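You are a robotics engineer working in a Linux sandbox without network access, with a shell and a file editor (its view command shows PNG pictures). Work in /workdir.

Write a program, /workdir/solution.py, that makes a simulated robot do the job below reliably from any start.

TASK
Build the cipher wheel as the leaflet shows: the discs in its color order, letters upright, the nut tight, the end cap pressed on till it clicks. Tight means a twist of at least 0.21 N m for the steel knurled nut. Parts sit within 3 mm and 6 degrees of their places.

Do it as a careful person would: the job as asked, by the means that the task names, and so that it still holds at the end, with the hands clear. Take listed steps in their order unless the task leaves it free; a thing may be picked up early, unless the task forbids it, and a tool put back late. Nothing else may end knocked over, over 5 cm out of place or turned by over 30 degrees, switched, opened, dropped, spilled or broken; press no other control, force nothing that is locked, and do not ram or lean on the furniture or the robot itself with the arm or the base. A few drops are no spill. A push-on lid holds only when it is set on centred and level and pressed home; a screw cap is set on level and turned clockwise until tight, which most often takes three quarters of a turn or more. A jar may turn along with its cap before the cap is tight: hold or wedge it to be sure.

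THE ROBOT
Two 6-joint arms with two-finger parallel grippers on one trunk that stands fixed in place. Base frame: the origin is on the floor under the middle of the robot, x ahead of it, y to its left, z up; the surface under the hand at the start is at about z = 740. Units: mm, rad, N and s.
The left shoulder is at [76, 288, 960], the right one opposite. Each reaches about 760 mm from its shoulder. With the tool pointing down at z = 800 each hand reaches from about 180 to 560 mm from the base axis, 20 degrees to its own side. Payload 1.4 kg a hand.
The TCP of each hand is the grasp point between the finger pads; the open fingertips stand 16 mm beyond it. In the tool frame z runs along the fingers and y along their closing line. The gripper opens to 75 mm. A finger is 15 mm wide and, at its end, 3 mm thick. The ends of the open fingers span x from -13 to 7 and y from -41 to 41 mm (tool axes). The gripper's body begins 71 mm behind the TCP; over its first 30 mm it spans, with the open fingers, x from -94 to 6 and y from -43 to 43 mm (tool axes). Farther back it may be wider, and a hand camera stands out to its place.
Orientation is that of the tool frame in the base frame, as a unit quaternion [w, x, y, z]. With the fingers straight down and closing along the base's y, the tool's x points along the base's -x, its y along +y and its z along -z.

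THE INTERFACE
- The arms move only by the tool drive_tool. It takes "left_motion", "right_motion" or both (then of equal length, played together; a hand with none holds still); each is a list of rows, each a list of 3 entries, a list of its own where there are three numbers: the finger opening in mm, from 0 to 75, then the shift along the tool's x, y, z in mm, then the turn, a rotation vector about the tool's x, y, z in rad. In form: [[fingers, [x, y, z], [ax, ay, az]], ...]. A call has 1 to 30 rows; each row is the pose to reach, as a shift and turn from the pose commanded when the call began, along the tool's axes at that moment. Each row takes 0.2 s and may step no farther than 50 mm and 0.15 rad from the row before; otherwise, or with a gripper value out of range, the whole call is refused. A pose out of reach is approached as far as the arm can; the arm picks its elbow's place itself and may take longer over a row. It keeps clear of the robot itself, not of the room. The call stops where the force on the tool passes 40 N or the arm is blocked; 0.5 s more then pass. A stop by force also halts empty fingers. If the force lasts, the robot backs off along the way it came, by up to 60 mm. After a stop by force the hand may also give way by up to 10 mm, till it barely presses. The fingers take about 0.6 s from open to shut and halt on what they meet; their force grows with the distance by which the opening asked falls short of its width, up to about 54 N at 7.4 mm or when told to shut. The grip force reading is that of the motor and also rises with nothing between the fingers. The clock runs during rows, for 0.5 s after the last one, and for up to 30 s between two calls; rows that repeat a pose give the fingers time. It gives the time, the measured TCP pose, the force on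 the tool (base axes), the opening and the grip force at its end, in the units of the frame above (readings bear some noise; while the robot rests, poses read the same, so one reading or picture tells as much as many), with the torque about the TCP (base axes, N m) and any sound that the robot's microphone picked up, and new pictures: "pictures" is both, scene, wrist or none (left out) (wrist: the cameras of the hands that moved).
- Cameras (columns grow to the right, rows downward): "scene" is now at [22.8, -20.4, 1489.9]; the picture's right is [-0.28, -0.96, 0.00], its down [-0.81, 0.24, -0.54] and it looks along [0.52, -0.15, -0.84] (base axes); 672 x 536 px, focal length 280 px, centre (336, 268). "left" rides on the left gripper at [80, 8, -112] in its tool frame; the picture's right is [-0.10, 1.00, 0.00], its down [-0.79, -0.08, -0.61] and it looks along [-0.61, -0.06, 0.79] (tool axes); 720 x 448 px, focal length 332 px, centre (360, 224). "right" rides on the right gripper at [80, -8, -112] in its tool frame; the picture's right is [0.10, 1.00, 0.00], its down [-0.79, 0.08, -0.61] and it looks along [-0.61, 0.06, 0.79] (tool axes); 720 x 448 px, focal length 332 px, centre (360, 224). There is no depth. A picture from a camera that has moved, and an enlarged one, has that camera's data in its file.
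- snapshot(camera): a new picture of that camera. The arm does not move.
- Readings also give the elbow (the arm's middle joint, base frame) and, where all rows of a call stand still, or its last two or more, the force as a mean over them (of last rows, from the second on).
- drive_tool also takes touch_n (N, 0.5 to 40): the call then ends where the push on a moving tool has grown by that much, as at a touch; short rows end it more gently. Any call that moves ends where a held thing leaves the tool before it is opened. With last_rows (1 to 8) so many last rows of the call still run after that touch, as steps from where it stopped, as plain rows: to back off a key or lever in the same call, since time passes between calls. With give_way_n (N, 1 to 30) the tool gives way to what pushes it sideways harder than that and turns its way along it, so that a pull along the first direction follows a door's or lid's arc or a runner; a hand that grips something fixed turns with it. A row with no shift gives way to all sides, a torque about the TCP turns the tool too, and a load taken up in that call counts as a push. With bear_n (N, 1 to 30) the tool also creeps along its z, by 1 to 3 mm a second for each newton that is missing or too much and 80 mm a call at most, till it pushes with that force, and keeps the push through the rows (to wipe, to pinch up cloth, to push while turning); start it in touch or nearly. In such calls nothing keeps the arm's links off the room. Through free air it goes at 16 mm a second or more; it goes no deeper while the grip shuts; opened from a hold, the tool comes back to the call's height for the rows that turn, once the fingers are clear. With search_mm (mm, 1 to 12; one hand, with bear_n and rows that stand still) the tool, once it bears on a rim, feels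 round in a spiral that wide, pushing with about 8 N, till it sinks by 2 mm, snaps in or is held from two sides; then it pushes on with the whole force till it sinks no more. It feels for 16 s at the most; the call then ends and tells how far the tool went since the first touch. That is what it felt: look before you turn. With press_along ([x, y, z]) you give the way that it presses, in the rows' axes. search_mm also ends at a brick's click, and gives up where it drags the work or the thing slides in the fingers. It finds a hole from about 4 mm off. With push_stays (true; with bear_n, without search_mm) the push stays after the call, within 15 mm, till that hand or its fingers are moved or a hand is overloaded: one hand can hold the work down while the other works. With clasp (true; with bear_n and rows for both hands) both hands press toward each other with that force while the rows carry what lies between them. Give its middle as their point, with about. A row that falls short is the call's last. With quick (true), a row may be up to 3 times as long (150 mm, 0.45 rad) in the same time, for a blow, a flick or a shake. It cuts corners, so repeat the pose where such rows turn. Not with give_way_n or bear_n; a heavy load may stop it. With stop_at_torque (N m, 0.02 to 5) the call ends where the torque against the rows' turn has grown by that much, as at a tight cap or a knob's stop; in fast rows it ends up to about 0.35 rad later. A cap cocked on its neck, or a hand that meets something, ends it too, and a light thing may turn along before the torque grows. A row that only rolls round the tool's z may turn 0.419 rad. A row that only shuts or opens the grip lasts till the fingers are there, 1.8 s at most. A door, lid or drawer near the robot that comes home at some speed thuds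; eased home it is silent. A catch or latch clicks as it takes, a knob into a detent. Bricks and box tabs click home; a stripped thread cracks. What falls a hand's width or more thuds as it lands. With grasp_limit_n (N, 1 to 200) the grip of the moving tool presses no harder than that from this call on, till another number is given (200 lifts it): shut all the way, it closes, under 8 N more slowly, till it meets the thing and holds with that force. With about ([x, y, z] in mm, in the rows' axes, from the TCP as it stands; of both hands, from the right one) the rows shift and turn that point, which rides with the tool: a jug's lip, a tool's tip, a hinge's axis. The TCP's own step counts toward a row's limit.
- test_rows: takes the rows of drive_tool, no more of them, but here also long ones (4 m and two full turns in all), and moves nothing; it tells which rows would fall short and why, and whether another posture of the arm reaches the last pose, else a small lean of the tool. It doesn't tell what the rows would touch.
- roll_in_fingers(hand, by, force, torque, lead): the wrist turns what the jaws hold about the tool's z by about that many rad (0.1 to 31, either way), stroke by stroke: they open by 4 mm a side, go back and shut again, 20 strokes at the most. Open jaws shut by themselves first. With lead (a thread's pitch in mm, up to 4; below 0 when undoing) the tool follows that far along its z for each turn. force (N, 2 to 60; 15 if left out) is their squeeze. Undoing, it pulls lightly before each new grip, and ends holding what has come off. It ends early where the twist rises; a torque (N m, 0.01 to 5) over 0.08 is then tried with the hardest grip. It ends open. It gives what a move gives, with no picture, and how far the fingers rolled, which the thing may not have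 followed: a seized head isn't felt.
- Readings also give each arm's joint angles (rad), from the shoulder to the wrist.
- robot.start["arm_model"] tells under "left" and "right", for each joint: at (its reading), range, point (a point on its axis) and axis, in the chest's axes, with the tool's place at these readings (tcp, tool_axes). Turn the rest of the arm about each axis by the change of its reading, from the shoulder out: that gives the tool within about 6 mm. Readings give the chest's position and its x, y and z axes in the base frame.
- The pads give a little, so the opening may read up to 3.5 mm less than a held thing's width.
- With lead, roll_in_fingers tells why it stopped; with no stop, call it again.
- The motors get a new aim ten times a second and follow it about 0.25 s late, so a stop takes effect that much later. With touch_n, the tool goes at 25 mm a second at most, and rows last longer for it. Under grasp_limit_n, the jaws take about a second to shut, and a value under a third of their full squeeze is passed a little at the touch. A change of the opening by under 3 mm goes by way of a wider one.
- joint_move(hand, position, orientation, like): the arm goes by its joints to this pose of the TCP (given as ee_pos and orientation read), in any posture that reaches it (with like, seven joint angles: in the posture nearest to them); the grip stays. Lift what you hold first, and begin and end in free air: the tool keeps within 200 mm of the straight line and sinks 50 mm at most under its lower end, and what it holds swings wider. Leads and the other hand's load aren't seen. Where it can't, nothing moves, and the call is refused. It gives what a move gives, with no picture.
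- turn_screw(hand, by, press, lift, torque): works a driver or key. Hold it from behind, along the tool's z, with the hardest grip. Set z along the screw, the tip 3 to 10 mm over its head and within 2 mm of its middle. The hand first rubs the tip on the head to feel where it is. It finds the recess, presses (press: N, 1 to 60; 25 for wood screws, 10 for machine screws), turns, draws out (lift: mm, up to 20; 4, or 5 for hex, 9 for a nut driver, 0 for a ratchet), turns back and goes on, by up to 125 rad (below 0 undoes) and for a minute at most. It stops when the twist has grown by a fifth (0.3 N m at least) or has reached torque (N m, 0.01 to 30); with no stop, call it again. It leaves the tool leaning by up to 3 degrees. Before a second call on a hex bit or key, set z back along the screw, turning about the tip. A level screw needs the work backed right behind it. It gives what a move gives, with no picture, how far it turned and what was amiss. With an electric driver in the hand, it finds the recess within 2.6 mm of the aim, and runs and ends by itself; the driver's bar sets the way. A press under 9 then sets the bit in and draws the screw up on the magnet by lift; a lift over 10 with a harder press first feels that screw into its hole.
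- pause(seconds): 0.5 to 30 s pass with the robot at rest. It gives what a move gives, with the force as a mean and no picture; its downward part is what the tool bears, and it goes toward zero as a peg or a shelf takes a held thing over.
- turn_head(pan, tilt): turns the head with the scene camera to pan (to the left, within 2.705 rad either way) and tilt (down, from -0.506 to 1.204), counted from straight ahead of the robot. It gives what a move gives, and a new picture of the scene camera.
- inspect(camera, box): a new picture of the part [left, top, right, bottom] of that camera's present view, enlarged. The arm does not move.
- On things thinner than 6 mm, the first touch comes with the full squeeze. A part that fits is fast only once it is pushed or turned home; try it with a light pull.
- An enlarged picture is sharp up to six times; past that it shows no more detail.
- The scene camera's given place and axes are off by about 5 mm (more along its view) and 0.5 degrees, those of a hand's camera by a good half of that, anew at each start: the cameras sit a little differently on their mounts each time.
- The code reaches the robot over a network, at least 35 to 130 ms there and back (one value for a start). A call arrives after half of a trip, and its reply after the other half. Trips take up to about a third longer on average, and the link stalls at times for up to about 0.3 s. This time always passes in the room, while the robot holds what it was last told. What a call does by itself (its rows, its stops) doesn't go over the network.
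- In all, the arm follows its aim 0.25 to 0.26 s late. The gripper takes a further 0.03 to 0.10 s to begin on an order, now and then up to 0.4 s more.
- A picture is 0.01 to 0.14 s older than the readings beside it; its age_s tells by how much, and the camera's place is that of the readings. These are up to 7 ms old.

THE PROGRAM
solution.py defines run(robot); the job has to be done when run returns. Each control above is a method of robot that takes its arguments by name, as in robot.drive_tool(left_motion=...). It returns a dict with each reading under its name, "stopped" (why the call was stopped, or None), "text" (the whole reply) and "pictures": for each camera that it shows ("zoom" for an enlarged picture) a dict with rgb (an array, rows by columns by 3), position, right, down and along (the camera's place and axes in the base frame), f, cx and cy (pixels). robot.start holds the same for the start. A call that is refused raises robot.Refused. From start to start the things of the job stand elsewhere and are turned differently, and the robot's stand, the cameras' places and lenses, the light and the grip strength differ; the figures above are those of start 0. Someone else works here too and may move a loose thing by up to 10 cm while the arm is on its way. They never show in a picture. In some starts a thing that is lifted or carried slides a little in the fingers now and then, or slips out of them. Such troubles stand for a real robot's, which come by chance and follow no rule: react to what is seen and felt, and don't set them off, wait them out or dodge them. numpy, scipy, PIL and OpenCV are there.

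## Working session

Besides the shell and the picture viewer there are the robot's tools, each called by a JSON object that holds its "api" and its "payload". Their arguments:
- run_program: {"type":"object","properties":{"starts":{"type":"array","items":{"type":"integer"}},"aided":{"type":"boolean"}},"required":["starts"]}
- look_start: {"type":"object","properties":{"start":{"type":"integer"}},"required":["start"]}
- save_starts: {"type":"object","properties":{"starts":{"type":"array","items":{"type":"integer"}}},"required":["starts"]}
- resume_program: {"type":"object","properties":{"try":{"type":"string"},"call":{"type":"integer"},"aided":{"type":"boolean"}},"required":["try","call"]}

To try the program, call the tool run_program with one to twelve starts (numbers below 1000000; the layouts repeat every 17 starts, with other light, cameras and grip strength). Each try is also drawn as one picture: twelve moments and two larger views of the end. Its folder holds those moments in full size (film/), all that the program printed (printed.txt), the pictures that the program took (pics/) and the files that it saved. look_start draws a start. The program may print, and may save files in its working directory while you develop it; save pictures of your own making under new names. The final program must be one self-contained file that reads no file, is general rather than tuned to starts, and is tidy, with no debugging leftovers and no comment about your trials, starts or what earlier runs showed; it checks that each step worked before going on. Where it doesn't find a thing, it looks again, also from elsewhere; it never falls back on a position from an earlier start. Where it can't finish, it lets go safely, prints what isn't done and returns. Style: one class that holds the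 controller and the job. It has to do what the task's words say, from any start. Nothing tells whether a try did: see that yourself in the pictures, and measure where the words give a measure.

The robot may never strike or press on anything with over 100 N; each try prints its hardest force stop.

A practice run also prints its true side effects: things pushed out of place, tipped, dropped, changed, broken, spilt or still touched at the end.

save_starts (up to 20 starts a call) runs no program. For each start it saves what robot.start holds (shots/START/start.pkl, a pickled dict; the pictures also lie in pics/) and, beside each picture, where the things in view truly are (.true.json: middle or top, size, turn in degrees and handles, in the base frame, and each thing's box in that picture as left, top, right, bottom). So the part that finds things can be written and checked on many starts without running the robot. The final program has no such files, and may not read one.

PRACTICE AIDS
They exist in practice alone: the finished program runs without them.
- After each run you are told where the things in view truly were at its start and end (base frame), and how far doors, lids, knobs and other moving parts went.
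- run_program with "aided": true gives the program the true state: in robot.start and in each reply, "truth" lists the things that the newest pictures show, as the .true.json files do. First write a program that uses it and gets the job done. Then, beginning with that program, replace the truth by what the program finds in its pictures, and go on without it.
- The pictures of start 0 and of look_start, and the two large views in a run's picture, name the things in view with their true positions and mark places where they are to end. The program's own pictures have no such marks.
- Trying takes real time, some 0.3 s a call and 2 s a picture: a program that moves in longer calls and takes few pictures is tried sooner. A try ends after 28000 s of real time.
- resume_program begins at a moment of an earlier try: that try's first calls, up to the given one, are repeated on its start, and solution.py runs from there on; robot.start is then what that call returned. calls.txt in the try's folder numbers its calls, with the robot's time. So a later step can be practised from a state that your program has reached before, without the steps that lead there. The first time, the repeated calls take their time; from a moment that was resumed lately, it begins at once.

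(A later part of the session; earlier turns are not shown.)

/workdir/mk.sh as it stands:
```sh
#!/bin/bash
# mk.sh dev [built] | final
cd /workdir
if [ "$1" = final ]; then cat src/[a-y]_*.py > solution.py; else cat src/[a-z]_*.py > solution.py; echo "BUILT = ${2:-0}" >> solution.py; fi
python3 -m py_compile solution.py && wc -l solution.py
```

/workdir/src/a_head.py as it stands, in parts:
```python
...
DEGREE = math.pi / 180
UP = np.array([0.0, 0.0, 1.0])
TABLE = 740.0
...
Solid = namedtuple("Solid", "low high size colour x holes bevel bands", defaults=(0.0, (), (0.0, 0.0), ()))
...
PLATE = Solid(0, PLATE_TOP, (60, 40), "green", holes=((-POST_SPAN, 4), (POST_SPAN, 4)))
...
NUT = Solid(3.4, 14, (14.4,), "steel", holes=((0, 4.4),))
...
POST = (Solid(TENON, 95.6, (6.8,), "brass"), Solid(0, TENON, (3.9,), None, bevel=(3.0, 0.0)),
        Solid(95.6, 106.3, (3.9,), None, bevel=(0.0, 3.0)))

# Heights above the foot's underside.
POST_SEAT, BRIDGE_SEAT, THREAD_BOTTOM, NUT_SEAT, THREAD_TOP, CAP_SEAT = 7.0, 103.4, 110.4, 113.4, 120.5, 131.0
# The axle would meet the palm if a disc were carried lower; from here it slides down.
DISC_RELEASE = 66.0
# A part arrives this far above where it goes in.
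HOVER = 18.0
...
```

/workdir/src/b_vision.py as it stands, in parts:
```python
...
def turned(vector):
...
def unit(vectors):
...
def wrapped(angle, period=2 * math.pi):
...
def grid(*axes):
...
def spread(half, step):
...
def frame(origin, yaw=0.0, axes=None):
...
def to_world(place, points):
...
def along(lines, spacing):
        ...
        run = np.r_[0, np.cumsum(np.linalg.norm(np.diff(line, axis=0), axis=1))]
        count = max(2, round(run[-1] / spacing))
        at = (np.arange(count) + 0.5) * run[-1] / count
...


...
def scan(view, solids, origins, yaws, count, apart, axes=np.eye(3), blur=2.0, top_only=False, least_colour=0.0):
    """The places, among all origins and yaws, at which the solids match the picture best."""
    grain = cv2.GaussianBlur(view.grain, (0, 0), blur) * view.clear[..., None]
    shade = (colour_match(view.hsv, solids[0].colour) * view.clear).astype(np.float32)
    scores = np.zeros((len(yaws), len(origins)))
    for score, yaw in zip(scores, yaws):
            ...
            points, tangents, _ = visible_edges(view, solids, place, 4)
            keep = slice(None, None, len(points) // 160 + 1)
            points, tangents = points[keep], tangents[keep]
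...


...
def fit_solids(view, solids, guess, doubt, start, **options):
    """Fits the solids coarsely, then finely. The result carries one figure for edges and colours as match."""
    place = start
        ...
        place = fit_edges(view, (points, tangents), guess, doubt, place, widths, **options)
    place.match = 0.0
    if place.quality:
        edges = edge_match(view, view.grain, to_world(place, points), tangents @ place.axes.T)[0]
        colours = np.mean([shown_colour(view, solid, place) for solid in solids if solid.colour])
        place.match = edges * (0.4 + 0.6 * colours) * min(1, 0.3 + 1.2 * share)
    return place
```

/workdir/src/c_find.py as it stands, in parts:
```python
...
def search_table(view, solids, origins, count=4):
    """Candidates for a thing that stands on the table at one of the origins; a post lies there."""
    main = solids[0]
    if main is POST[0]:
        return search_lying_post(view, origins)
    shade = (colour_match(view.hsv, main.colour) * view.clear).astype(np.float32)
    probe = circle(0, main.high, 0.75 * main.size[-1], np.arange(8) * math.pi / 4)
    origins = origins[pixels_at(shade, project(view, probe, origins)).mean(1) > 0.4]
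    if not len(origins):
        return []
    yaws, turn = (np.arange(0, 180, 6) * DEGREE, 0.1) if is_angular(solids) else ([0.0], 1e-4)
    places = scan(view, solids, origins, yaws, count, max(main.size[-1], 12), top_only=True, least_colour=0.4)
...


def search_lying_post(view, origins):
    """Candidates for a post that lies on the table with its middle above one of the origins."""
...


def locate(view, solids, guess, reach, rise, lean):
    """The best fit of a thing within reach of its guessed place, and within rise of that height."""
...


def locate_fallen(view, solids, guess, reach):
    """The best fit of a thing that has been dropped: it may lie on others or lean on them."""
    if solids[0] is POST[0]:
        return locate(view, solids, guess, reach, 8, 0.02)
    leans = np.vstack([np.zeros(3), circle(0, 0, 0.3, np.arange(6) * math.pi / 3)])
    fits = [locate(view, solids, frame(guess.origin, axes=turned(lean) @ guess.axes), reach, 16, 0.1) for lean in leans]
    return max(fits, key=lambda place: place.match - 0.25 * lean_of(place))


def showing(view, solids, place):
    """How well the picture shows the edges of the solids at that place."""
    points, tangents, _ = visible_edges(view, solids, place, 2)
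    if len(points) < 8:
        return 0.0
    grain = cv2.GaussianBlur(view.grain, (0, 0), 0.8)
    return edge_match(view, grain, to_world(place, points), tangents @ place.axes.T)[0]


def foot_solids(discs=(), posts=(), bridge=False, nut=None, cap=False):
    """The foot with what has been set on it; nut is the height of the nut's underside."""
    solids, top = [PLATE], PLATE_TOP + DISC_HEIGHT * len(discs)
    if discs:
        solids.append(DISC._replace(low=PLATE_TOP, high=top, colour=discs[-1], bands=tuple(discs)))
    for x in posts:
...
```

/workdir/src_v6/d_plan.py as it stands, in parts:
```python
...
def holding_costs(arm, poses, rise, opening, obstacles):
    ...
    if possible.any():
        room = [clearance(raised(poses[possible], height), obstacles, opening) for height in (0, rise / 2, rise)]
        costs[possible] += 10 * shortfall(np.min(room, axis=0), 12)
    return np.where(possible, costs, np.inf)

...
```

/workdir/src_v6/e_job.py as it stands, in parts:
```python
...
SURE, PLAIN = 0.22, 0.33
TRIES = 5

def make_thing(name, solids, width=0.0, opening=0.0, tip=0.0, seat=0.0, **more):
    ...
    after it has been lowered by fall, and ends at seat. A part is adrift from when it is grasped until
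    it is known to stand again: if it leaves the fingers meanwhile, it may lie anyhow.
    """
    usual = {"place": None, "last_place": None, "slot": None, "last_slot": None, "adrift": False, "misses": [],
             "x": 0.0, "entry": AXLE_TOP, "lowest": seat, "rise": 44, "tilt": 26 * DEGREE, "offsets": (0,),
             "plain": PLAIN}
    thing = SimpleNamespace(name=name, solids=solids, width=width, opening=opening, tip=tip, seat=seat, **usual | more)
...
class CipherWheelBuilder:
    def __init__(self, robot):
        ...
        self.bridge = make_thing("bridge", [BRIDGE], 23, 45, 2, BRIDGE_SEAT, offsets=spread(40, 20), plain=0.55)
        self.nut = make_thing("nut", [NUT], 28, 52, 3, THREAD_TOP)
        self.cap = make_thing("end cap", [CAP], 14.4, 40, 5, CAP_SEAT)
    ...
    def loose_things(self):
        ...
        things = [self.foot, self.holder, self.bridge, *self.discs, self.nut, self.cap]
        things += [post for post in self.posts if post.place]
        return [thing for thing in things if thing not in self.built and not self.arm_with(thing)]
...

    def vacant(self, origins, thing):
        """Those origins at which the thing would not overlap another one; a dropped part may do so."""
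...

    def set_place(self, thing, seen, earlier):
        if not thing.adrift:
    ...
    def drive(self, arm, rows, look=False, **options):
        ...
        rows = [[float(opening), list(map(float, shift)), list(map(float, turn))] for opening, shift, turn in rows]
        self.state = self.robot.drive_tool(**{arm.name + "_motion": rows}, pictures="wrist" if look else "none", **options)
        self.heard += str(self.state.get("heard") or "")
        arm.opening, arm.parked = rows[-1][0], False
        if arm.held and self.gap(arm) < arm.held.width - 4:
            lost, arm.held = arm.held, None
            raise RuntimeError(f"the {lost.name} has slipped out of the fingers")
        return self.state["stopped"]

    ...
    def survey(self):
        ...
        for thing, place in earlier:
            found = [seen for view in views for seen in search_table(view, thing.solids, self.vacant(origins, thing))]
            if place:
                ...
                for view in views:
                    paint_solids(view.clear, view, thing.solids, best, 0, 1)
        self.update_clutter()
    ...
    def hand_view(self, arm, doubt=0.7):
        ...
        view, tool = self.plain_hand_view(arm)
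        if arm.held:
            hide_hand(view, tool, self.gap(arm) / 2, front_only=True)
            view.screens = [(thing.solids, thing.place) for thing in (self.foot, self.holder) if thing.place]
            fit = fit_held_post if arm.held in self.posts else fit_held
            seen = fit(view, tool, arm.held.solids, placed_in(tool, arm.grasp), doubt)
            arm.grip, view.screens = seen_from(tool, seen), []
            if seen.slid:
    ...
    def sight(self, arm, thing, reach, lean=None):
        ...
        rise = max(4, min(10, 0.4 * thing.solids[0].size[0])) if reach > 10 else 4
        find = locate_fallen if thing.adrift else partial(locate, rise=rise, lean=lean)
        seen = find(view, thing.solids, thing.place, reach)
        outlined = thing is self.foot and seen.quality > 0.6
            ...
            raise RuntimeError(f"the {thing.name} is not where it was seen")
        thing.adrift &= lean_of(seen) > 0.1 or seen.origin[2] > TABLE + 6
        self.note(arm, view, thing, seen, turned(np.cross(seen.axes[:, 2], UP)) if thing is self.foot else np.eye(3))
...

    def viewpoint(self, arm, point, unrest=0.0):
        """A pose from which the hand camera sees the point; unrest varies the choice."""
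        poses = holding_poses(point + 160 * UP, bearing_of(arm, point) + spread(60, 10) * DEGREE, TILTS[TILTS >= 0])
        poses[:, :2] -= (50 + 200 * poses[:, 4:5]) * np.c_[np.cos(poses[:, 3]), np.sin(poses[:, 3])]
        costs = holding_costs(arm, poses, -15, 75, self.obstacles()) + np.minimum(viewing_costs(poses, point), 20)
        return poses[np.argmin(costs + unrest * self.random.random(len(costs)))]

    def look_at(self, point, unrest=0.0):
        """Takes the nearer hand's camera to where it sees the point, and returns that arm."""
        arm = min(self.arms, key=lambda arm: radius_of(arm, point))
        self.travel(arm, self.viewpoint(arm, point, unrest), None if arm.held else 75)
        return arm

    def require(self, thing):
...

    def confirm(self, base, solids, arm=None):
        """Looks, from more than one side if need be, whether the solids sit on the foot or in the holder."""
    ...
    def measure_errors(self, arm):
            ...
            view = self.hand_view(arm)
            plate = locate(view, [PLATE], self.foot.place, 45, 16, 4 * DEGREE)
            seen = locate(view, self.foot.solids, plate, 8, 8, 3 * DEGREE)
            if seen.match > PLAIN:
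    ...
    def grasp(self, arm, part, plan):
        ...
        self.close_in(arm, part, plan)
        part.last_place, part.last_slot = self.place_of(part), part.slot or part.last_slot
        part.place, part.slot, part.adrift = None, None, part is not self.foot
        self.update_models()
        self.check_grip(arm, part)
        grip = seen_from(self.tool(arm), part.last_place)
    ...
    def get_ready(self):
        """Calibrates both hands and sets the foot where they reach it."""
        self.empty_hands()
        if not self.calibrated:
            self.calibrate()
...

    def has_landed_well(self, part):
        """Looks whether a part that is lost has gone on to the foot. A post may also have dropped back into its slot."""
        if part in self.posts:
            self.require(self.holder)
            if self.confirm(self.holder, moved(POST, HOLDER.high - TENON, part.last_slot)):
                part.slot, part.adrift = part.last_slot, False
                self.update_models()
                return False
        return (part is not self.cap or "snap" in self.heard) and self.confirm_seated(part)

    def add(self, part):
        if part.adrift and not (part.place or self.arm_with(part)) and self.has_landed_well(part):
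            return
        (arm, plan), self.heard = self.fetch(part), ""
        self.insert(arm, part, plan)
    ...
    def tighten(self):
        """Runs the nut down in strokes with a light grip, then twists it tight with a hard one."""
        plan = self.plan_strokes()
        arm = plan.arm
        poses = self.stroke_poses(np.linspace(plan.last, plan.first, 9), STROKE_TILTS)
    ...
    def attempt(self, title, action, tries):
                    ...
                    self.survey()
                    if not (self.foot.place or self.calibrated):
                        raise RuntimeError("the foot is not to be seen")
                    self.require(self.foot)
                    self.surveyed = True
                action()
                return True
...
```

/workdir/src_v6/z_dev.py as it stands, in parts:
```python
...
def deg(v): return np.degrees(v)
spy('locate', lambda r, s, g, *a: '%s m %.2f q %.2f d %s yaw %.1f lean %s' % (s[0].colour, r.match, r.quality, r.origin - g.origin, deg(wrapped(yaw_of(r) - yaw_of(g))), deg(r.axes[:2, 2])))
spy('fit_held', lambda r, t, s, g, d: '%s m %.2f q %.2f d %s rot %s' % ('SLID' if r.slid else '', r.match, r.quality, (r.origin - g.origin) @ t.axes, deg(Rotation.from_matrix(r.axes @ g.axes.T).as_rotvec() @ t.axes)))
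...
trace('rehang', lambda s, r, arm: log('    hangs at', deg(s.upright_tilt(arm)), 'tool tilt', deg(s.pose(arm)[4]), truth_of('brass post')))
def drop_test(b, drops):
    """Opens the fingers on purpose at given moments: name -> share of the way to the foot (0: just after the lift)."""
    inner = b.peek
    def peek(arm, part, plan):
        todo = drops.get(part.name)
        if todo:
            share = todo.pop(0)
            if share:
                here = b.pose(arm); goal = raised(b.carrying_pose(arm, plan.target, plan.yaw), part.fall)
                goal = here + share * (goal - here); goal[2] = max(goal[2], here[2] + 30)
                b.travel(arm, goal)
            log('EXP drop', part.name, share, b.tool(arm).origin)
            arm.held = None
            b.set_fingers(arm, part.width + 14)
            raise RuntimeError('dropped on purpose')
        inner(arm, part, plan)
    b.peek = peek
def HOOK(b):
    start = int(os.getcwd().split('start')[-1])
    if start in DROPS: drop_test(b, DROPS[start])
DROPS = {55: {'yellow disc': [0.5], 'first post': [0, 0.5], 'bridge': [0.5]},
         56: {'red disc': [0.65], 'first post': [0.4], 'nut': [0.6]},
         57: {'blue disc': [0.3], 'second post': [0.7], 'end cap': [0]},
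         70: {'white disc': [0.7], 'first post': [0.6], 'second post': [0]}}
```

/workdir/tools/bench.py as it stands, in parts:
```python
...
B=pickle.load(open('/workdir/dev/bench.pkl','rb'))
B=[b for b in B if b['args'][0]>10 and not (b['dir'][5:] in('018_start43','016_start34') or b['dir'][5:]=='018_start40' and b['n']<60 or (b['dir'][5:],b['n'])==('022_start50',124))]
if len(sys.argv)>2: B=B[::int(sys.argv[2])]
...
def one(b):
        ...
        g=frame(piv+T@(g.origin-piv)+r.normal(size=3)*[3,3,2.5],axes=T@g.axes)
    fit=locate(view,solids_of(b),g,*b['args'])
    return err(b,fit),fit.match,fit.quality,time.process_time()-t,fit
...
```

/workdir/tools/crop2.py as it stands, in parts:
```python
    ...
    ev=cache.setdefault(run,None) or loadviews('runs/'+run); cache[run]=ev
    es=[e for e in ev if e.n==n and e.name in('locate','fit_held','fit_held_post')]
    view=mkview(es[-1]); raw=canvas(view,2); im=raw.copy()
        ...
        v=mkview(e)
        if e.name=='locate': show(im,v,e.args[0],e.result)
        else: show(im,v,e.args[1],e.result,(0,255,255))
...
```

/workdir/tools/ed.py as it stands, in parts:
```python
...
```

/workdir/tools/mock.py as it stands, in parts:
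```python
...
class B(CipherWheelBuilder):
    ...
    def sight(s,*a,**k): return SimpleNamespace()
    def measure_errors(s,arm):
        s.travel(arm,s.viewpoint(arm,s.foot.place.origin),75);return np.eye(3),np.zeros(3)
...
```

```bash
cd /workdir && python3 - <<'E'
exec(open('tools/ed.py').read())
sub(B,"        count = max(2, round(run[-1] / spacing))","        count = max(2 if len(line) == 2 else 7, round(run[-1] / spacing))")
sub(B,"len(points) // 160 + 1)","len(points) // 300 + 1)")
sub(B,'''    place.match = 0.0
    if place.quality:
        edges = edge_match(view, view.grain, to_world(place, points), tangents @ place.axes.T)[0]
        colours = np.mean([shown_colour(view, solid, place) for solid in solids if solid.colour])
        place.match = edges * (0.4 + 0.6 * colours) * min(1, 0.3 + 1.2 * share)''','''    place.edges = place.match = 0.0
    if place.quality:
        place.edges = edge_match(view, view.grain, to_world(place, points), tangents @ place.axes.T)[0]
        colours = np.mean([shown_colour(view, solid, place) for solid in solids if solid.colour])
        place.match = place.edges * (0.4 + 0.6 * colours) * min(1, 0.3 + 1.2 * share)''')
sub(B,"The result carries one figure for edges and colours as match.","The result tells how well its edges fit, and with colours, as match.")
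sub(C,'''def locate_fallen(''','''def locate_foot(view, solids, guess, reach, rise, lean):
    """The best fit of the foot. Its many like edges call for starts at several leans toward the camera."""
    origins = guess.origin + grid(spread(reach, 2.5), spread(reach, 2.5), spread(rise, 4))
    leans, starts = np.outer(spread(2 * lean, 1.4 * DEGREE), unit(view.axes[:, 0] * [1, 1, 0])), [guess]
    for axes in turned(leans) @ guess.axes:
        starts += scan(view, solids, origins, spread(8, 4) * DEGREE, 1 + 2 // len(leans), 5, axes, blur=1.3)
    fits = [fit_solids(view, solids, guess, [reach, reach, rise, lean, lean, 0.1], start) for start in starts]
    return max(fits, key=lambda place: place.edges / (1 + abs(wrapped(yaw_of(place) - yaw_of(guess)))))


def locate_fallen(''')
s=open('tools/bench.py').read()
s=s.replace("fit=locate(view,","fit=(locate if name.startswith(('base','col','bands')) else locate_foot)(view,").replace("b['args'][0]>10 and","(b['args'][0]>10)!=('-near' in name) and")
open('tools/bench.py','w').write(s)
E
python3 tools/bench.py new-p; python3 tools/bench.py new-near 4; python3 tools/bench.py base-near 4
```

```text
new-p 358 xy p50/90/97 [0.9  2.04 3.48]  >3: 16 >4.5: 3 | z mean -0.5  |z| p50/90/97 [0.66 1.76 2.71] >5: 1 | match p3/10/50 [0.32 0.37 0.56] | 1.27s
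   018_start38:26 blue cipher [ 9.73 -4.45 -0.08] 0.59
   021_start40:90 orange cipher [-6.3   5.27  5.07] 0.34
   018_start38:22 blue cipher [ 5.79 -2.49  0.62] 0.63
   021_start47:236 end cap [ 2.87 -2.49 -3.42] 0.43
   021_start40:303 end cap [ 3.06  2.06 -3.35] 0.39
   021_start46:22 blue cipher [-0.19 -4.49  0.37] 0.66
   021_start45:115 brass post [ 0.27  4.08 -1.27] 0.53
   018_start38:32 blue cipher [ 3.69 -1.91  0.71] 0.64
new-near 263 xy p50/90/97 [1.18 6.16 8.52]  >3: 59 >4.5: 40 | z mean -0.4  |z| p50/90/97 [0.79 2.35 3.48] >5: 0 | match p3/10/50 [0.29 0.37 0.53] | 0.56s
   024_start57:152 teal cipher [ 8.58 -3.79  4.36] 0.42
   024_start57:176 teal cipher [ 8.87 -3.78  3.01] 0.42
   024_start57:135 teal cipher [ 8.91 -3.32  2.28] 0.42
   024_start57:144 teal cipher [ 8.33 -3.09  4.12] 0.42
   024_start57:274 teal cipher [ 8.9  -1.3   1.67] 0.42
   024_start57:257 teal cipher [ 8.84 -1.05  1.84] 0.42
   024_start57:281 teal cipher [ 8.54 -1.52  2.29] 0.43
   024_start57:290 teal cipher [ 8.72 -0.55  1.98] 0.45
base-near 263 xy p50/90/97 [1.2  7.53 8.59]  >3: 64 >4.5: 45 | z mean -0.4  |z| p50/90/97 [0.78 2.36 3.48] >5: 0 | match p3/10/50 [0.3  0.37 0.52] | 0.29s
   024_start57:152 teal cipher [ 8.58 -3.79  4.36] 0.42
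   024_start57:176 teal cipher [ 8.87 -3.78  3.01] 0.42
   024_start57:144 teal cipher [ 8.34 -3.07  4.13] 0.41
   024_start57:135 teal cipher [ 8.48 -2.91  1.76] 0.40
   024_start57:274 teal cipher [ 8.87 -1.31  1.69] 0.42
   024_start57:257 teal cipher [ 8.84 -1.05  1.84] 0.42
   024_start57:281 teal cipher [ 8.54 -1.52  2.29] 0.43
   024_start57:290 teal cipher [ 8.73 -0.55  1.95] 0.45
```

```bash
cd /workdir && python3 - <<'E'
exec(open('tools/dbg.py').read())
L=load('runs/024_start56')
for n,name,r,kw in L:
    if n in(159,160,161,162,163,170,200,270):
        print(n,name,r['t'],[ (t['name'][:12],t['centre'],t['tilt'],t['yaw']) for t in r.get('truth',[]) if any(k in t['name'] for k in('post','foot'))])
import glob
fs=[f for f in sorted(glob.glob('/workdir/runs/024_start56/views/v*')) if 159<=int(f.split('/v')[-1][:3])<=172]; print(fs)
ims=[cv2.resize(cv2.imread(f),(720,448)) for f in fs[:6]]
cv2.imwrite('/workdir/view/p1.png',np.vstack([np.hstack(ims[i:i+2]) for i in (0,2,4)]))
E
```

```text
159 drive_tool 422.8 [('green iron f', [388.0, 24.0, 810.0], 0, -125.0), ('brass post', [447.0, -115.0, 799.0], 0, 68.0), ('brass post', [422.0, -74.0, 854.0], 0, 94.0), ('post holder', [438.0, -137.0, 748.0], 0, -112.0)]
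160 drive_tool 424.0 [('green iron f', [388.0, 24.0, 810.0], 0, -125.0), ('brass post', [447.0, -115.0, 799.0], 0, 68.0), ('brass post', [422.0, -74.0, 796.0], 0, 94.0), ('post holder', [438.0, -137.0, 748.0], 0, -112.0)]
161 drive_tool 424.8 [('green iron f', [388.0, 24.0, 810.0], 0, -125.0), ('brass post', [447.0, -115.0, 799.0], 0, 68.0), ('brass post', [422.0, -75.0, 793.0], 1, 94.0), ('post holder', [438.0, -137.0, 748.0], 0, -112.0)]
162 drive_tool 425.9 [('green iron f', [388.0, 24.0, 810.0], 0, -125.0), ('brass post', [447.0, -115.0, 799.0], 0, 68.0), ('brass post', [422.0, -74.0, 793.0], 0, 94.0), ('post holder', [438.0, -137.0, 748.0], 0, -112.0)]
163 drive_tool 431.5 [('green iron f', [388.0, 24.0, 810.0], 0, -125.0), ('brass post', [447.0, -115.0, 799.0], 0, 68.0), ('brass post', [422.0, -74.0, 793.0], 0, 94.0)]
170 drive_tool 454.6 [('green iron f', [388.0, 24.0, 810.0], 0, -125.0), ('brass post', [447.0, -115.0, 799.0], 0, 68.0), ('brass post', [422.0, -74.0, 793.0], 0, 94.0)]
200 drive_tool 551.4 [('green iron f', [388.0, 24.0, 810.0], 0, -125.0), ('brass post', [447.0, -115.0, 799.0], 0, 68.0), ('brass post', [422.0, -74.0, 793.0], 0, 94.0), ('post holder', [438.0, -137.0, 748.0], 0, -112.0)]
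270 drive_tool 773.6 [('green iron f', [388.0, 24.0, 810.0], 0, -125.0), ('brass post', [447.0, -115.0, 799.0], 0, 68.0), ('brass post', [422.0, -74.0, 793.0], 0, 94.0)]
['/workdir/runs/024_start56/views/v166_78.png', '/workdir/runs/024_start56/views/v166_79.png', '/workdir/runs/024_start56/views/v167_80.png', '/workdir/runs/024_start56/views/v168_81.png', '/workdir/runs/024_start56/views/v169_82.png', '/workdir/runs/024_start56/views/v172_83.png']
```

View /workdir/view/p1.png

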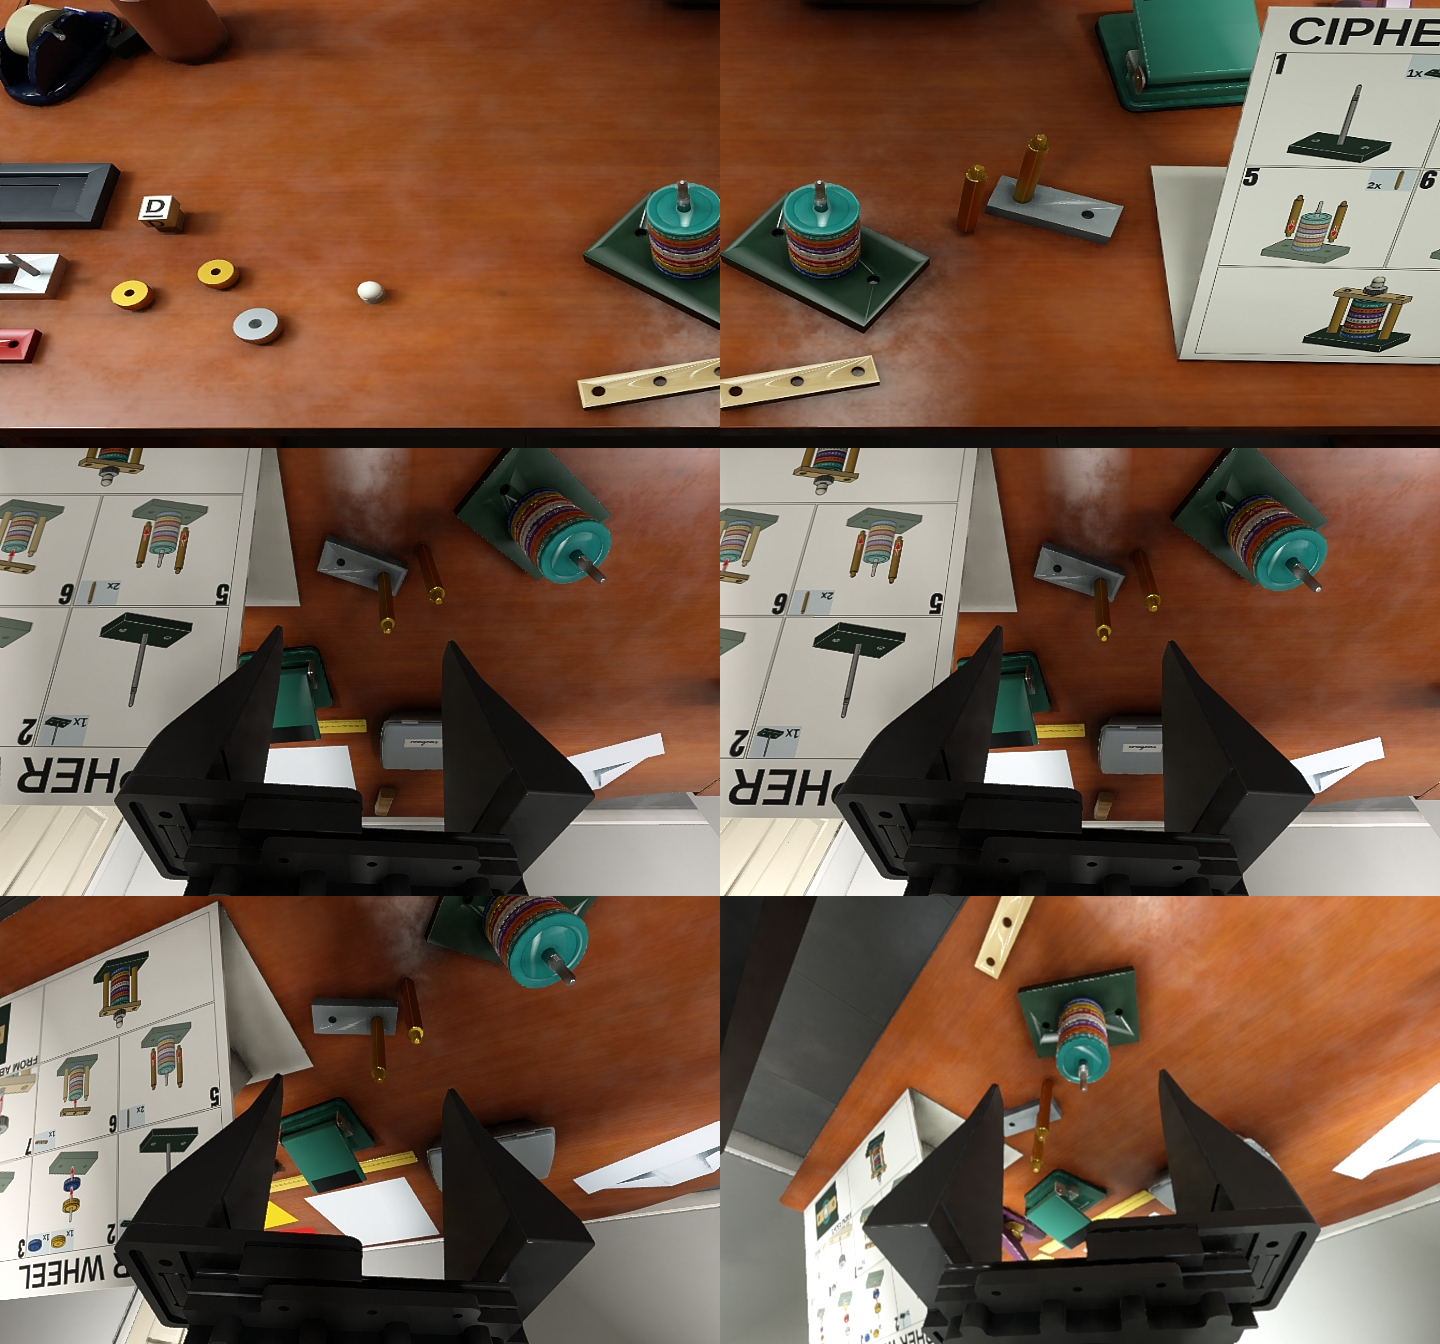

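```bash
cd /workdir && python3 - <<'E'
exec(open('tools/ed.py').read())
# --- finding posts
sub(C,'''    """Candidates for a thing that stands on the table at one of the origins; a post lies there."""
    main = solids[0]
    if main is POST[0]:
        return search_lying_post(view, origins)
''','''    """Candidates for a thing that stands on the table at one of the origins; a post may also lie there."""
    main = solids[0]
    if not len(origins):
        return []
    if main is POST[0]:
        return search_post(view, origins)
''')
between(C,'def search_lying_post','def locate(','''def search_post(view, origins):
    body = POST[0]
    top_view = Solid(0, body.size[0], ((body.high - body.low) / 2, body.size[0]), "yellow")
    guesses = scan(view, POST, origins, [0.0], 2, 12)
    for box in search_table(view, [top_view], origins):
        axes = box.axes @ turned([0, math.pi / 2, 0])
        guesses.append(frame(to_world(box, top_view.high * UP) - axes @ POST_MIDDLE, axes=axes))
    return [fit_solids(view, POST, guess, [4, 4, 1, 0.01, 0.01, 0.1], guess, pivot=to_world(guess, POST_MIDDLE))
            for guess in guesses]


''')
between(C,'def locate_fallen','def showing','''def locate_fallen(view, solids, guess, reach):
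    """The best fit of a thing that has been dropped: it may lie on others or lean on them."""
    if solids[0] is POST[0]:
        return locate_fallen_post(view, guess, reach)
    leans = np.vstack([np.zeros(3), circle(0, 0, 0.3, np.arange(6) * math.pi / 3)])
    fits = [locate(view, solids, frame(guess.origin, axes=turned(lean) @ guess.axes), reach, 16, 0.1) for lean in leans]
    return max(fits, key=lambda place: place.match - 0.25 * lean_of(place))


def locate_fallen_post(view, guess, reach):
    middle, leans = to_world(guess, POST_MIDDLE), grid(spread(0.3, 0.074), spread(0.3, 0.074), [0])
    middles = middle + grid(spread(reach, 2), spread(reach, 2), spread(16, 4))
    starts = [guess]
    for axes in guess.axes @ turned(leans[np.linalg.norm(leans, axis=1) < 0.31]):
        lowest = middles[:, 2] - abs(axes[2, 2]) * POST_MIDDLE[2] - TABLE
        starts += scan(view, POST, middles[lowest > -2] - axes @ POST_MIDDLE, [0.0], 1, 5, axes, blur=1.3)
    starts.sort(key=lambda start: -showing(view, POST, start))
    fits = [fit_solids(view, POST, start, [3, 3, 2, 0.04, 0.04, 0.04], start, pivot=to_world(start, POST_MIDDLE))
            for start in [guess] + starts[:8]]
    return max(fits, key=lambda place: place.match - 0.25 * np.linalg.norm(place.axes[:, 2] - guess.axes[:, 2]))


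''')
sub(A,'''
# Heights above the foot's underside.''','''POST_MIDDLE = 52.6 * UP

# Heights above the foot's underside.''')
sub(B,'''    """The places, among all origins and yaws, at which the solids match the picture best."""
''','''    """The places, among all origins and yaws, at which the solids match the picture best."""
    if not len(origins):
        return []
''')
sub(C,'''    main = solids[0]
    if not len(origins):
        return []
    if main is POST[0]:''','''    main = solids[0]
    if main is POST[0]:''')
sub(C,'''    if not len(origins):
        return []
    yaws, turn''','''    yaws, turn''')
# --- steeper collision cost, more viewpoints
sub(D,'''        room = [clearance(raised(poses[possible], height), obstacles, opening) for height in (0, rise / 2, rise)]
        costs[possible] += 10 * shortfall(np.min(room, axis=0), 12)''','''        room = np.min([clearance(raised(poses[possible], z), obstacles, opening) for z in (0, rise / 2, rise)], axis=0)
        costs[possible] += 10 * shortfall(room, 12) + 20 * shortfall(room, 4)''')
between(E,'    def viewpoint','    def look_at','''    def viewpoint(self, arm, point, unrest=0.0):
        """A pose from which the hand camera sees the point; unrest varies the choice."""
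        poses = holding_poses(point + 160 * UP, bearing_of(arm, point) + spread(60, 10) * DEGREE, TILTS[TILTS >= 0])
        poses[:, :2] -= (50 + 200 * poses[:, 4:5]) * np.c_[np.cos(poses[:, 3]), np.sin(poses[:, 3])]
        shifts = np.pad(np.vstack([np.zeros(3), circle(0, 30, 70, np.arange(6) * math.pi / 3)]), ((0, 0), (0, 3)))
        plans = []
        for shift in shifts:
            costs = holding_costs(arm, poses + shift, -15, 85, self.obstacles()) + 4 * shift.any()
            costs += np.minimum(viewing_costs(poses + shift, point), 20) + unrest * self.random.random(len(costs))
            plans.append(SimpleNamespace(cost=costs.min(), pose=poses[costs.argmin()] + shift))
        return min(plans, key=lambda plan: plan.cost).pose

''')
# --- trail
sub(E,'''"adrift": False, "misses": [],
             "x": 0.0,''','''"adrift": False, "trail": None,
             "misses": [], "x": 0.0,''')
sub(E,'''"tilt": 26 * DEGREE, "offsets": (0,),
             "plain": PLAIN}''','''"tilt": 26 * DEGREE,
             "offsets": (0,), "plain": PLAIN}''')
sub(E,"it is known to stand again: if it leaves the fingers meanwhile, it may lie anyhow.","it is known to stand again: if it leaves the fingers meanwhile, it may lie anyhow, most likely near its\n    trail, the last stretch along which it was carried.")
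sub(E,"things += [post for post in self.posts if post.place]","things += [post for post in self.posts if post.adrift]")
between(E,'    def vacant','    def set_place','''    def likely(self, origins, thing):
        """Those origins at which the thing would not overlap another one; for a dropped part, those near its trail."""
        if thing.adrift:
            return origins[cKDTree(thing.trail[:, :2]).query(origins[:, :2])[0] < 70 + 60 * self.setbacks]
        for other in self.loose_things():
            if other is not thing and other.place and not other.adrift:
                distance = solid_distance(other.solids[0], to_local(other.place, origins))
                origins = origins[distance > thing.solids[0].size[-1] - 8]
        return origins

''')
s=open(E).read().replace('self.vacant(','self.likely('); open(E,'w').write(s)
sub(E,'''        self.state = self.robot.drive_tool(**{''','''        start = self.tool(arm).origin
        self.state = self.robot.drive_tool(**{''')
sub(E,'''        if arm.held and self.gap(arm) < arm.held.width - 4:
            lost, arm.held = arm.held, None
            raise RuntimeError(f"the {lost.name} has slipped out of the fingers")
''','''        if arm.held:
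            arm.held.trail = np.linspace(start, self.tool(arm).origin, 21)
            if self.gap(arm) < arm.held.width - 4:
                lost, arm.held = arm.held, None
                raise RuntimeError(f"the {lost.name} has slipped out of the fingers")
''')
sub(E,'''        part.last_place, part.last_slot = self.place_of(part), part.slot or part.last_slot
''','''        part.last_place, part.last_slot = self.place_of(part), part.slot or part.last_slot
        if not part.adrift:
            part.trail = part.last_place.origin[None]
''')
sub(E,'''        find = locate_fallen if thing.adrift else partial(locate, rise=rise, lean=lean)
''','''        find = partial(locate_foot if thing is self.foot else locate, rise=rise, lean=lean)
        find = locate_fallen if thing.adrift else find
''')
sub(E,"thing.adrift &= lean_of(seen) > 0.1 or seen.origin[2] > TABLE + 6","thing.adrift &= thing in self.posts or lean_of(seen) > 0.1 or seen.origin[2] > TABLE + 6")
sub(E,'''            plate = locate(view, [PLATE], self.foot.place, 45, 16, 4 * DEGREE)
            seen = locate(view, self.foot.solids,''','''            plate = locate(view, [PLATE], self.foot.place, 45, 16, 4 * DEGREE)
            seen = locate_foot(view, self.foot.solids,''')
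sub(E,"TRIES = 5","TRIES = 7")
sub(E,'''self.nut = make_thing("nut", [NUT], 28, 52, 3, THREAD_TOP)''','''self.nut = make_thing("nut", [NUT], 28, 52, 3, THREAD_TOP, lowest=NUT_RELEASE)''')
sub(A,'''# A part arrives this far''','''# The nut is let go just above the thread: in a firm grip, it would jolt the foot as it takes.
NUT_RELEASE = THREAD_TOP + 6
# A part arrives this far''')
E
grep -n "def require" -A32 src/e_job.py | head -5
```

```text
329:    def require(self, thing):
330-        """Searches the table with the hand cameras for a thing that the head has not found."""
331-        if thing.place:
332-            return
333-        points = grid([300, 460], [-200, 0, 200, 360], [TABLE])
```

```bash
cd /workdir && python3 - <<'E'
exec(open('tools/ed.py').read())
sub(E,'''        start = self.tool(arm).origin
        self.state = self.robot.drive_tool(**{''','''        start = arm.held and self.held_place(arm)
        self.state = self.robot.drive_tool(**{''')
sub(E,"np.linspace(start, self.tool(arm).origin, 21)","np.linspace(start.origin, self.held_place(arm).origin, 21)")
sub(E,"paint_solids(view.clear, view, thing.solids, best, 0, 1)","paint_solids(view.clear, view, thing.solids[thing is self.foot:], best, 0, 1)")
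between(E,'    def require','    def confirm(','''    def require(self, thing):
        """Searches the table with the hand cameras for a thing that the head has not found."""
        if thing.place:
            return
        points = grid([300, 460], [-200, 0, 200, 360], [TABLE])
        if thing.last_place:
            points = points[np.argsort(np.linalg.norm(points - thing.last_place.origin, axis=1))]
        if thing.adrift:
            points = np.vstack([thing.trail[[len(thing.trail) // 2, -1, 0]] * [1, 1, 0] + TABLE * UP, points])
        for look, point in enumerate(self.likely(points, thing) if self.calibrated else ()):
            view = self.hand_view(self.look_at(point, look + self.setbacks))
            origins = self.likely(grid(point[0] + spread(170, 3), point[1] + spread(170, 3), [TABLE]), thing)
            found = self.search_dropped(view, thing, origins) if thing.adrift else search_table(view, thing.solids, origins)
            best = max(found, key=lambda seen: seen.match, default=None)
            if best and best.match > 2 * SURE:
                self.set_place(thing, best, None)
                self.update_clutter()
                return
        raise RuntimeError(f"the {thing.name} is not to be seen")

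    def search_dropped(self, view, part, origins):
        """Candidates for a dropped part. Much else looks like a post, so what is known is left out for that."""
        for other in self.loose_things() if part in self.posts else ():
            if other.place:
                paint_solids(view.clear, view, other.solids[other in (self.foot, self.holder):], other.place, 0, 6)
        starts = sorted(search_table(view, part.solids, origins), key=lambda seen: -seen.match)[:2]
        if part in self.posts and self.holder.place:
            starts.append(self.slot_place(part.last_slot))
        found = [locate_fallen(view, part.solids, start, 10) for start in starts]
        return [seen for seen in found if math.hypot(*to_local(self.foot.place, seen.origin)[:2]) > 15]

''')
between(E,'    def confirm(','    def measure_errors','''    def shows_seated(self, arm, part, reach):
        view, solids = self.sight(arm, self.foot, reach), moved(part.solids, part.seat, part.x)
        view.screens = [(self.foot.solids, self.foot.place)]
        colour = shown_colour(view, solids[0], self.foot.place) if part in self.discs else 1
        return showing(view, solids, self.foot.place) * colour > SURE

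    def confirm_seated(self, part, arm=None):
        """Looks, from more than one side if need be, whether the part is in its place on the foot, and notes it if so."""
        self.built.append(part)
        self.update_models()
        seated = False
        try:
            seated = arm and self.shows_seated(arm, part, 8) or any(
                self.shows_seated(self.look_at(self.foot.place.origin + 60 * UP, unrest), part, 14) for unrest in (3, 6))
        finally:
            if not seated:
                self.built.remove(part)
                self.update_models()
        return seated

''')
between(E,'    def has_landed_well','        (arm, plan), self.heard','''    def has_landed_well(self, part):
        """Looks whether a part that has left the fingers above its seat has gone on."""
        if not part.adrift or self.arm_with(part) or part is self.cap and "snap" not in self.heard:
            return False
        passed = np.linalg.norm((part.trail - self.seat_of(part, 0).origin)[:, :2], axis=1).min() < 30
        return passed and self.confirm_seated(part)

    def add(self, part):
        self.require(self.foot)
        if self.has_landed_well(part):
            return
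''')
sub(E,'''        """Calibrates both hands and sets the foot where they reach it."""
''','''        """Calibrates both hands and sets the foot where they reach it."""
        self.require(self.foot)
''')
sub(E,'''        plan = self.plan_strokes()
        arm = plan.arm''','''        self.require(self.foot)
        plan = self.plan_strokes()
        arm = plan.arm''')
sub(E,'''                    if not (self.foot.place or self.calibrated):
                        raise RuntimeError("the foot is not to be seen")
                    self.require(self.foot)
''','')
sub(E,'''            if arm.held:
                self.put_aside(arm, self.foot.place)
''','''            if arm.held and self.foot.place and self.holder.place:
                self.put_aside(arm, self.foot.place)
            elif arm.held:
                self.lay_down(arm)
''')
s=open(Z).read(); i=s.index('def drop_test'); 
s=s[:i]+'''def drop_test(b, drops):
    """Opens the fingers on purpose for two rows: name -> list of (move since the grasp, share of its rows)."""
    inner, count = b.drive, {}
    def drive(arm, rows, *a, **k):
        for other in b.arms:
            if not other.held: count[other.name] = 0
        todo = arm.held and drops.get(arm.held.name)
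        if todo:
            if count[arm.name] == todo[0][0]:
                at = min(int(todo.pop(0)[1] * len(rows)), len(rows) - 1)
                rows = list(rows) + [rows[-1]] * 3
                rows[at:at + 2] = [(arm.held.width + 12, *r[1:]) for r in rows[at:at + 2]]
                log('EXP drop', arm.held.name, at, len(rows))
            count[arm.name] += 1
        return inner(arm, rows, *a, **k)
    b.drive = drive
def HOOK(b):
    start = int(os.getcwd().split('start')[-1])
    if start in DROPS: drop_test(b, DROPS[start])
    if 3000 <= start < 4000:
        b.discs = []; b.update_models()
        inner = b.add; b.add = lambda part: None if part is b.cap else inner(part)
DROPS = {3000: {'first post': [(1, .3)], 'second post': [(0, .7)]},
         3001: {'first post': [(1, .5)], 'second post': [(1, .2)]},
         3002: {'first post': [(0, .9)], 'second post': [(1, .6)]},
         3003: {'first post': [(1, .1)], 'second post': [(1, .4)]},
         3004: {'first post': [(1, .7)], 'bridge': [(1, .4)]},
         3005: {'second post': [(1, .4)], 'nut': [(1, .4)]}}
'''
s=s.replace("spy('locate', ","for nm in ('locate_foot',): spy(nm, lambda r, s, g, *a: 'm %.2f e %.2f q %.2f d %s yaw %.1f lean %s' % (r.match, r.edges, r.quality, r.origin - g.origin, deg(wrapped(yaw_of(r) - yaw_of(g))), deg(r.axes[:2, 2])))\nspy('locate_fallen_post', lambda r, g, *a: 'm %.2f from %s to %s axis %s true %s' % (r.match, to_world(g, POST_MIDDLE), to_world(r, POST_MIDDLE), r.axes[:, 2] * 100, truth_of('brass post')))\nspy('locate', ")
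open(Z,'w').write(s)
for f in ('tools/crop.py','tools/crop2.py'):
    s=open(f).read().replace("in('locate',","in('locate','locate_foot',").replace("if e.name=='locate':","if e.name.startswith('locate'):"); open(f,'w').write(s)
E
./mk.sh dev && sed -n 1,60p tools/mock.py
```

```text
1889 solution.py
"""Kinematic dry run of the planner on the true layouts."""
exec(open('/workdir/tools/dbg.py').read())
np.set_printoptions(precision=0)
def layout(i):
    out=[];on=False
    for l in open('/workdir/view/layouts.txt'):
        if l.startswith('=='): on=int(l.split()[1])==i;continue
        if on:
            name=l[:l.index('[')].strip();p=l.replace('[','|').replace(']','|').split('|')
            out.append((name,np.array(eval(p[1])),np.array(eval(p[3])),float(p[4].split()[0])))
    return out
class Rob:
    Refused=KeyError
    def __init__(s,i):
        s.start=pickle.load(open(f'/workdir/shots/{i}/start.pkl','rb'));s.s={k:v for k,v in s.start.items() if k!='pictures'};s.s['pictures']={};s.t=0;s.worst=(99,99);s.width=0;s.calls=0;s.pics=0
    def drive_tool(s,pictures,about=(0,0,0),**kw):
        h='left' if 'left_motion' in kw else 'right';rows=kw[h+'_motion'];assert len(rows)<=30
        p=np.array(s.s[h+'_ee_pos']);R=qm(s.s[h+'_orientation']);arm=[a for a in s.b.arms if a.name==h][0]
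        last=(p,R);P=[]
        for g,d,w in rows:
            R2=R@turned(w);p2=p+R@(np.array(d)+about)-R2@about
            roll=abs(np.array(w)[:2]).max()<1e-9
            assert np.linalg.norm(p2-last[0])<=50 and Rotation.from_matrix(last[1].T@R2).magnitude()<=(.419 if roll else .15),(p2-last[0],w)
            last=(p2,R2);P.append(pose_of(arm,frame(p2+arm.shift,axes=arm.lean@R2)))
        P=np.array(P);m=reach_margin(arm,P).min()
        c=clearance(P,s.b.obstacles(),arm.held.width if arm.held else max(g,arm.opening),arm.held.solids if arm.held else (),arm.grip).min() if s.routing else 99
        if m<0 or c<(8 if 'post' not in s.step else 3):
            O=s.b.obstacles();args=(arm.held.width if arm.held else max(g,arm.opening),arm.held.solids if arm.held else (),arm.grip)
            k=clearance(P,O,*args).argmin();O=O[np.linalg.norm(O-P[k,:3],axis=1)<260];o=O[np.argmin([clearance(P[k:k+1],q[None],*args)[0] for q in O])]
            s.notes.append('%s m%.0f c%.0f row %d/%d at %s obs %s'%(s.step,m,c,k,len(P),P[k]*[1,1,1,57,57,57],o))
        q=Rotation.from_matrix(R2).as_quat();s.t+=len(rows)*.2+.5;s.calls+=1;s.pics+=pictures!='none'
        s.s=dict(s.s);s.s.update({h+'_ee_pos':list(p2),h+'_orientation':[q[3],*q[:3]],h+'_finger_gap':max(g,s.width if g==0 else 0),'stopped':None,'heard':'snap','left_moment':[0,0,.4],'right_moment':[0,0,.4]})
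        if 'stop_at_torque' in kw and s.b.nut_height<114.2: s.s['stopped']='torque'
        return s.s
class B(CipherWheelBuilder):
    def survey(s):
        for a in s.arms: s.park(a)
        s.table=np.array([[-1,0,min(t[1][0] for t in s.L)-35.]]);C=[]
        posts=[t for t in s.L if t[0]=='brass post']
        d=posts[0][1]-posts[1][1];s.holder.place=frame([*((posts[0][1]+posts[1][1])/2)[:2],TABLE],math.atan2(d[1],d[0]))
        for name,c,size,yaw in s.L:
            th=[t for t in s.loose_things() if t is not s.holder and {'nut':'knurled'}.get(t.name,t.name.replace(' disc',' cipher')) in name]
            pl=frame([c[0],c[1],TABLE],yaw*DEGREE)
            if th: th[0].place=pl
            elif 'post' not in name and 'leaflet' not in name: C.append(to_world(pl,surface_points([Solid(0,size[2],(size[0]/2,size[1]/2),None)])))
        blue=s.discs[0].place.origin
        C.append(np.array([[blue[0]+95+sg*96*(1-z/265),y,TABLE+z] for y in np.arange(-500,-80,12)+min(blue[1],-150) for z in range(0,265,12) for sg in(-1,1)],float))
        s.clutter=np.vstack(C)
    def sight(s,*a,**k): return SimpleNamespace()
    def measure_errors(s,arm):
        s.travel(arm,s.viewpoint(arm,s.foot.place.origin),75);return np.eye(3),np.zeros(3)
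    def go_round(s,*a):
        s.robot.routing=True;super().go_round(*a);s.robot.routing=False
    def grasp(s,arm,part,pl): s.robot.width=part.width;super().grasp(arm,part,pl)
    def feel_down(s,arm,depth,force,look=False):
        if arm.held:
            o=s.held_place(arm).origin;floor=arm.held.seat if s.foot.place and np.linalg.norm((o-s.foot.place.origin)[:2])<45 else 0
            room=o[2]-TABLE-floor
        else: room=s.tip_height(arm)
        super().feel_down(arm,min(depth,room),force,look);return room<depth
```

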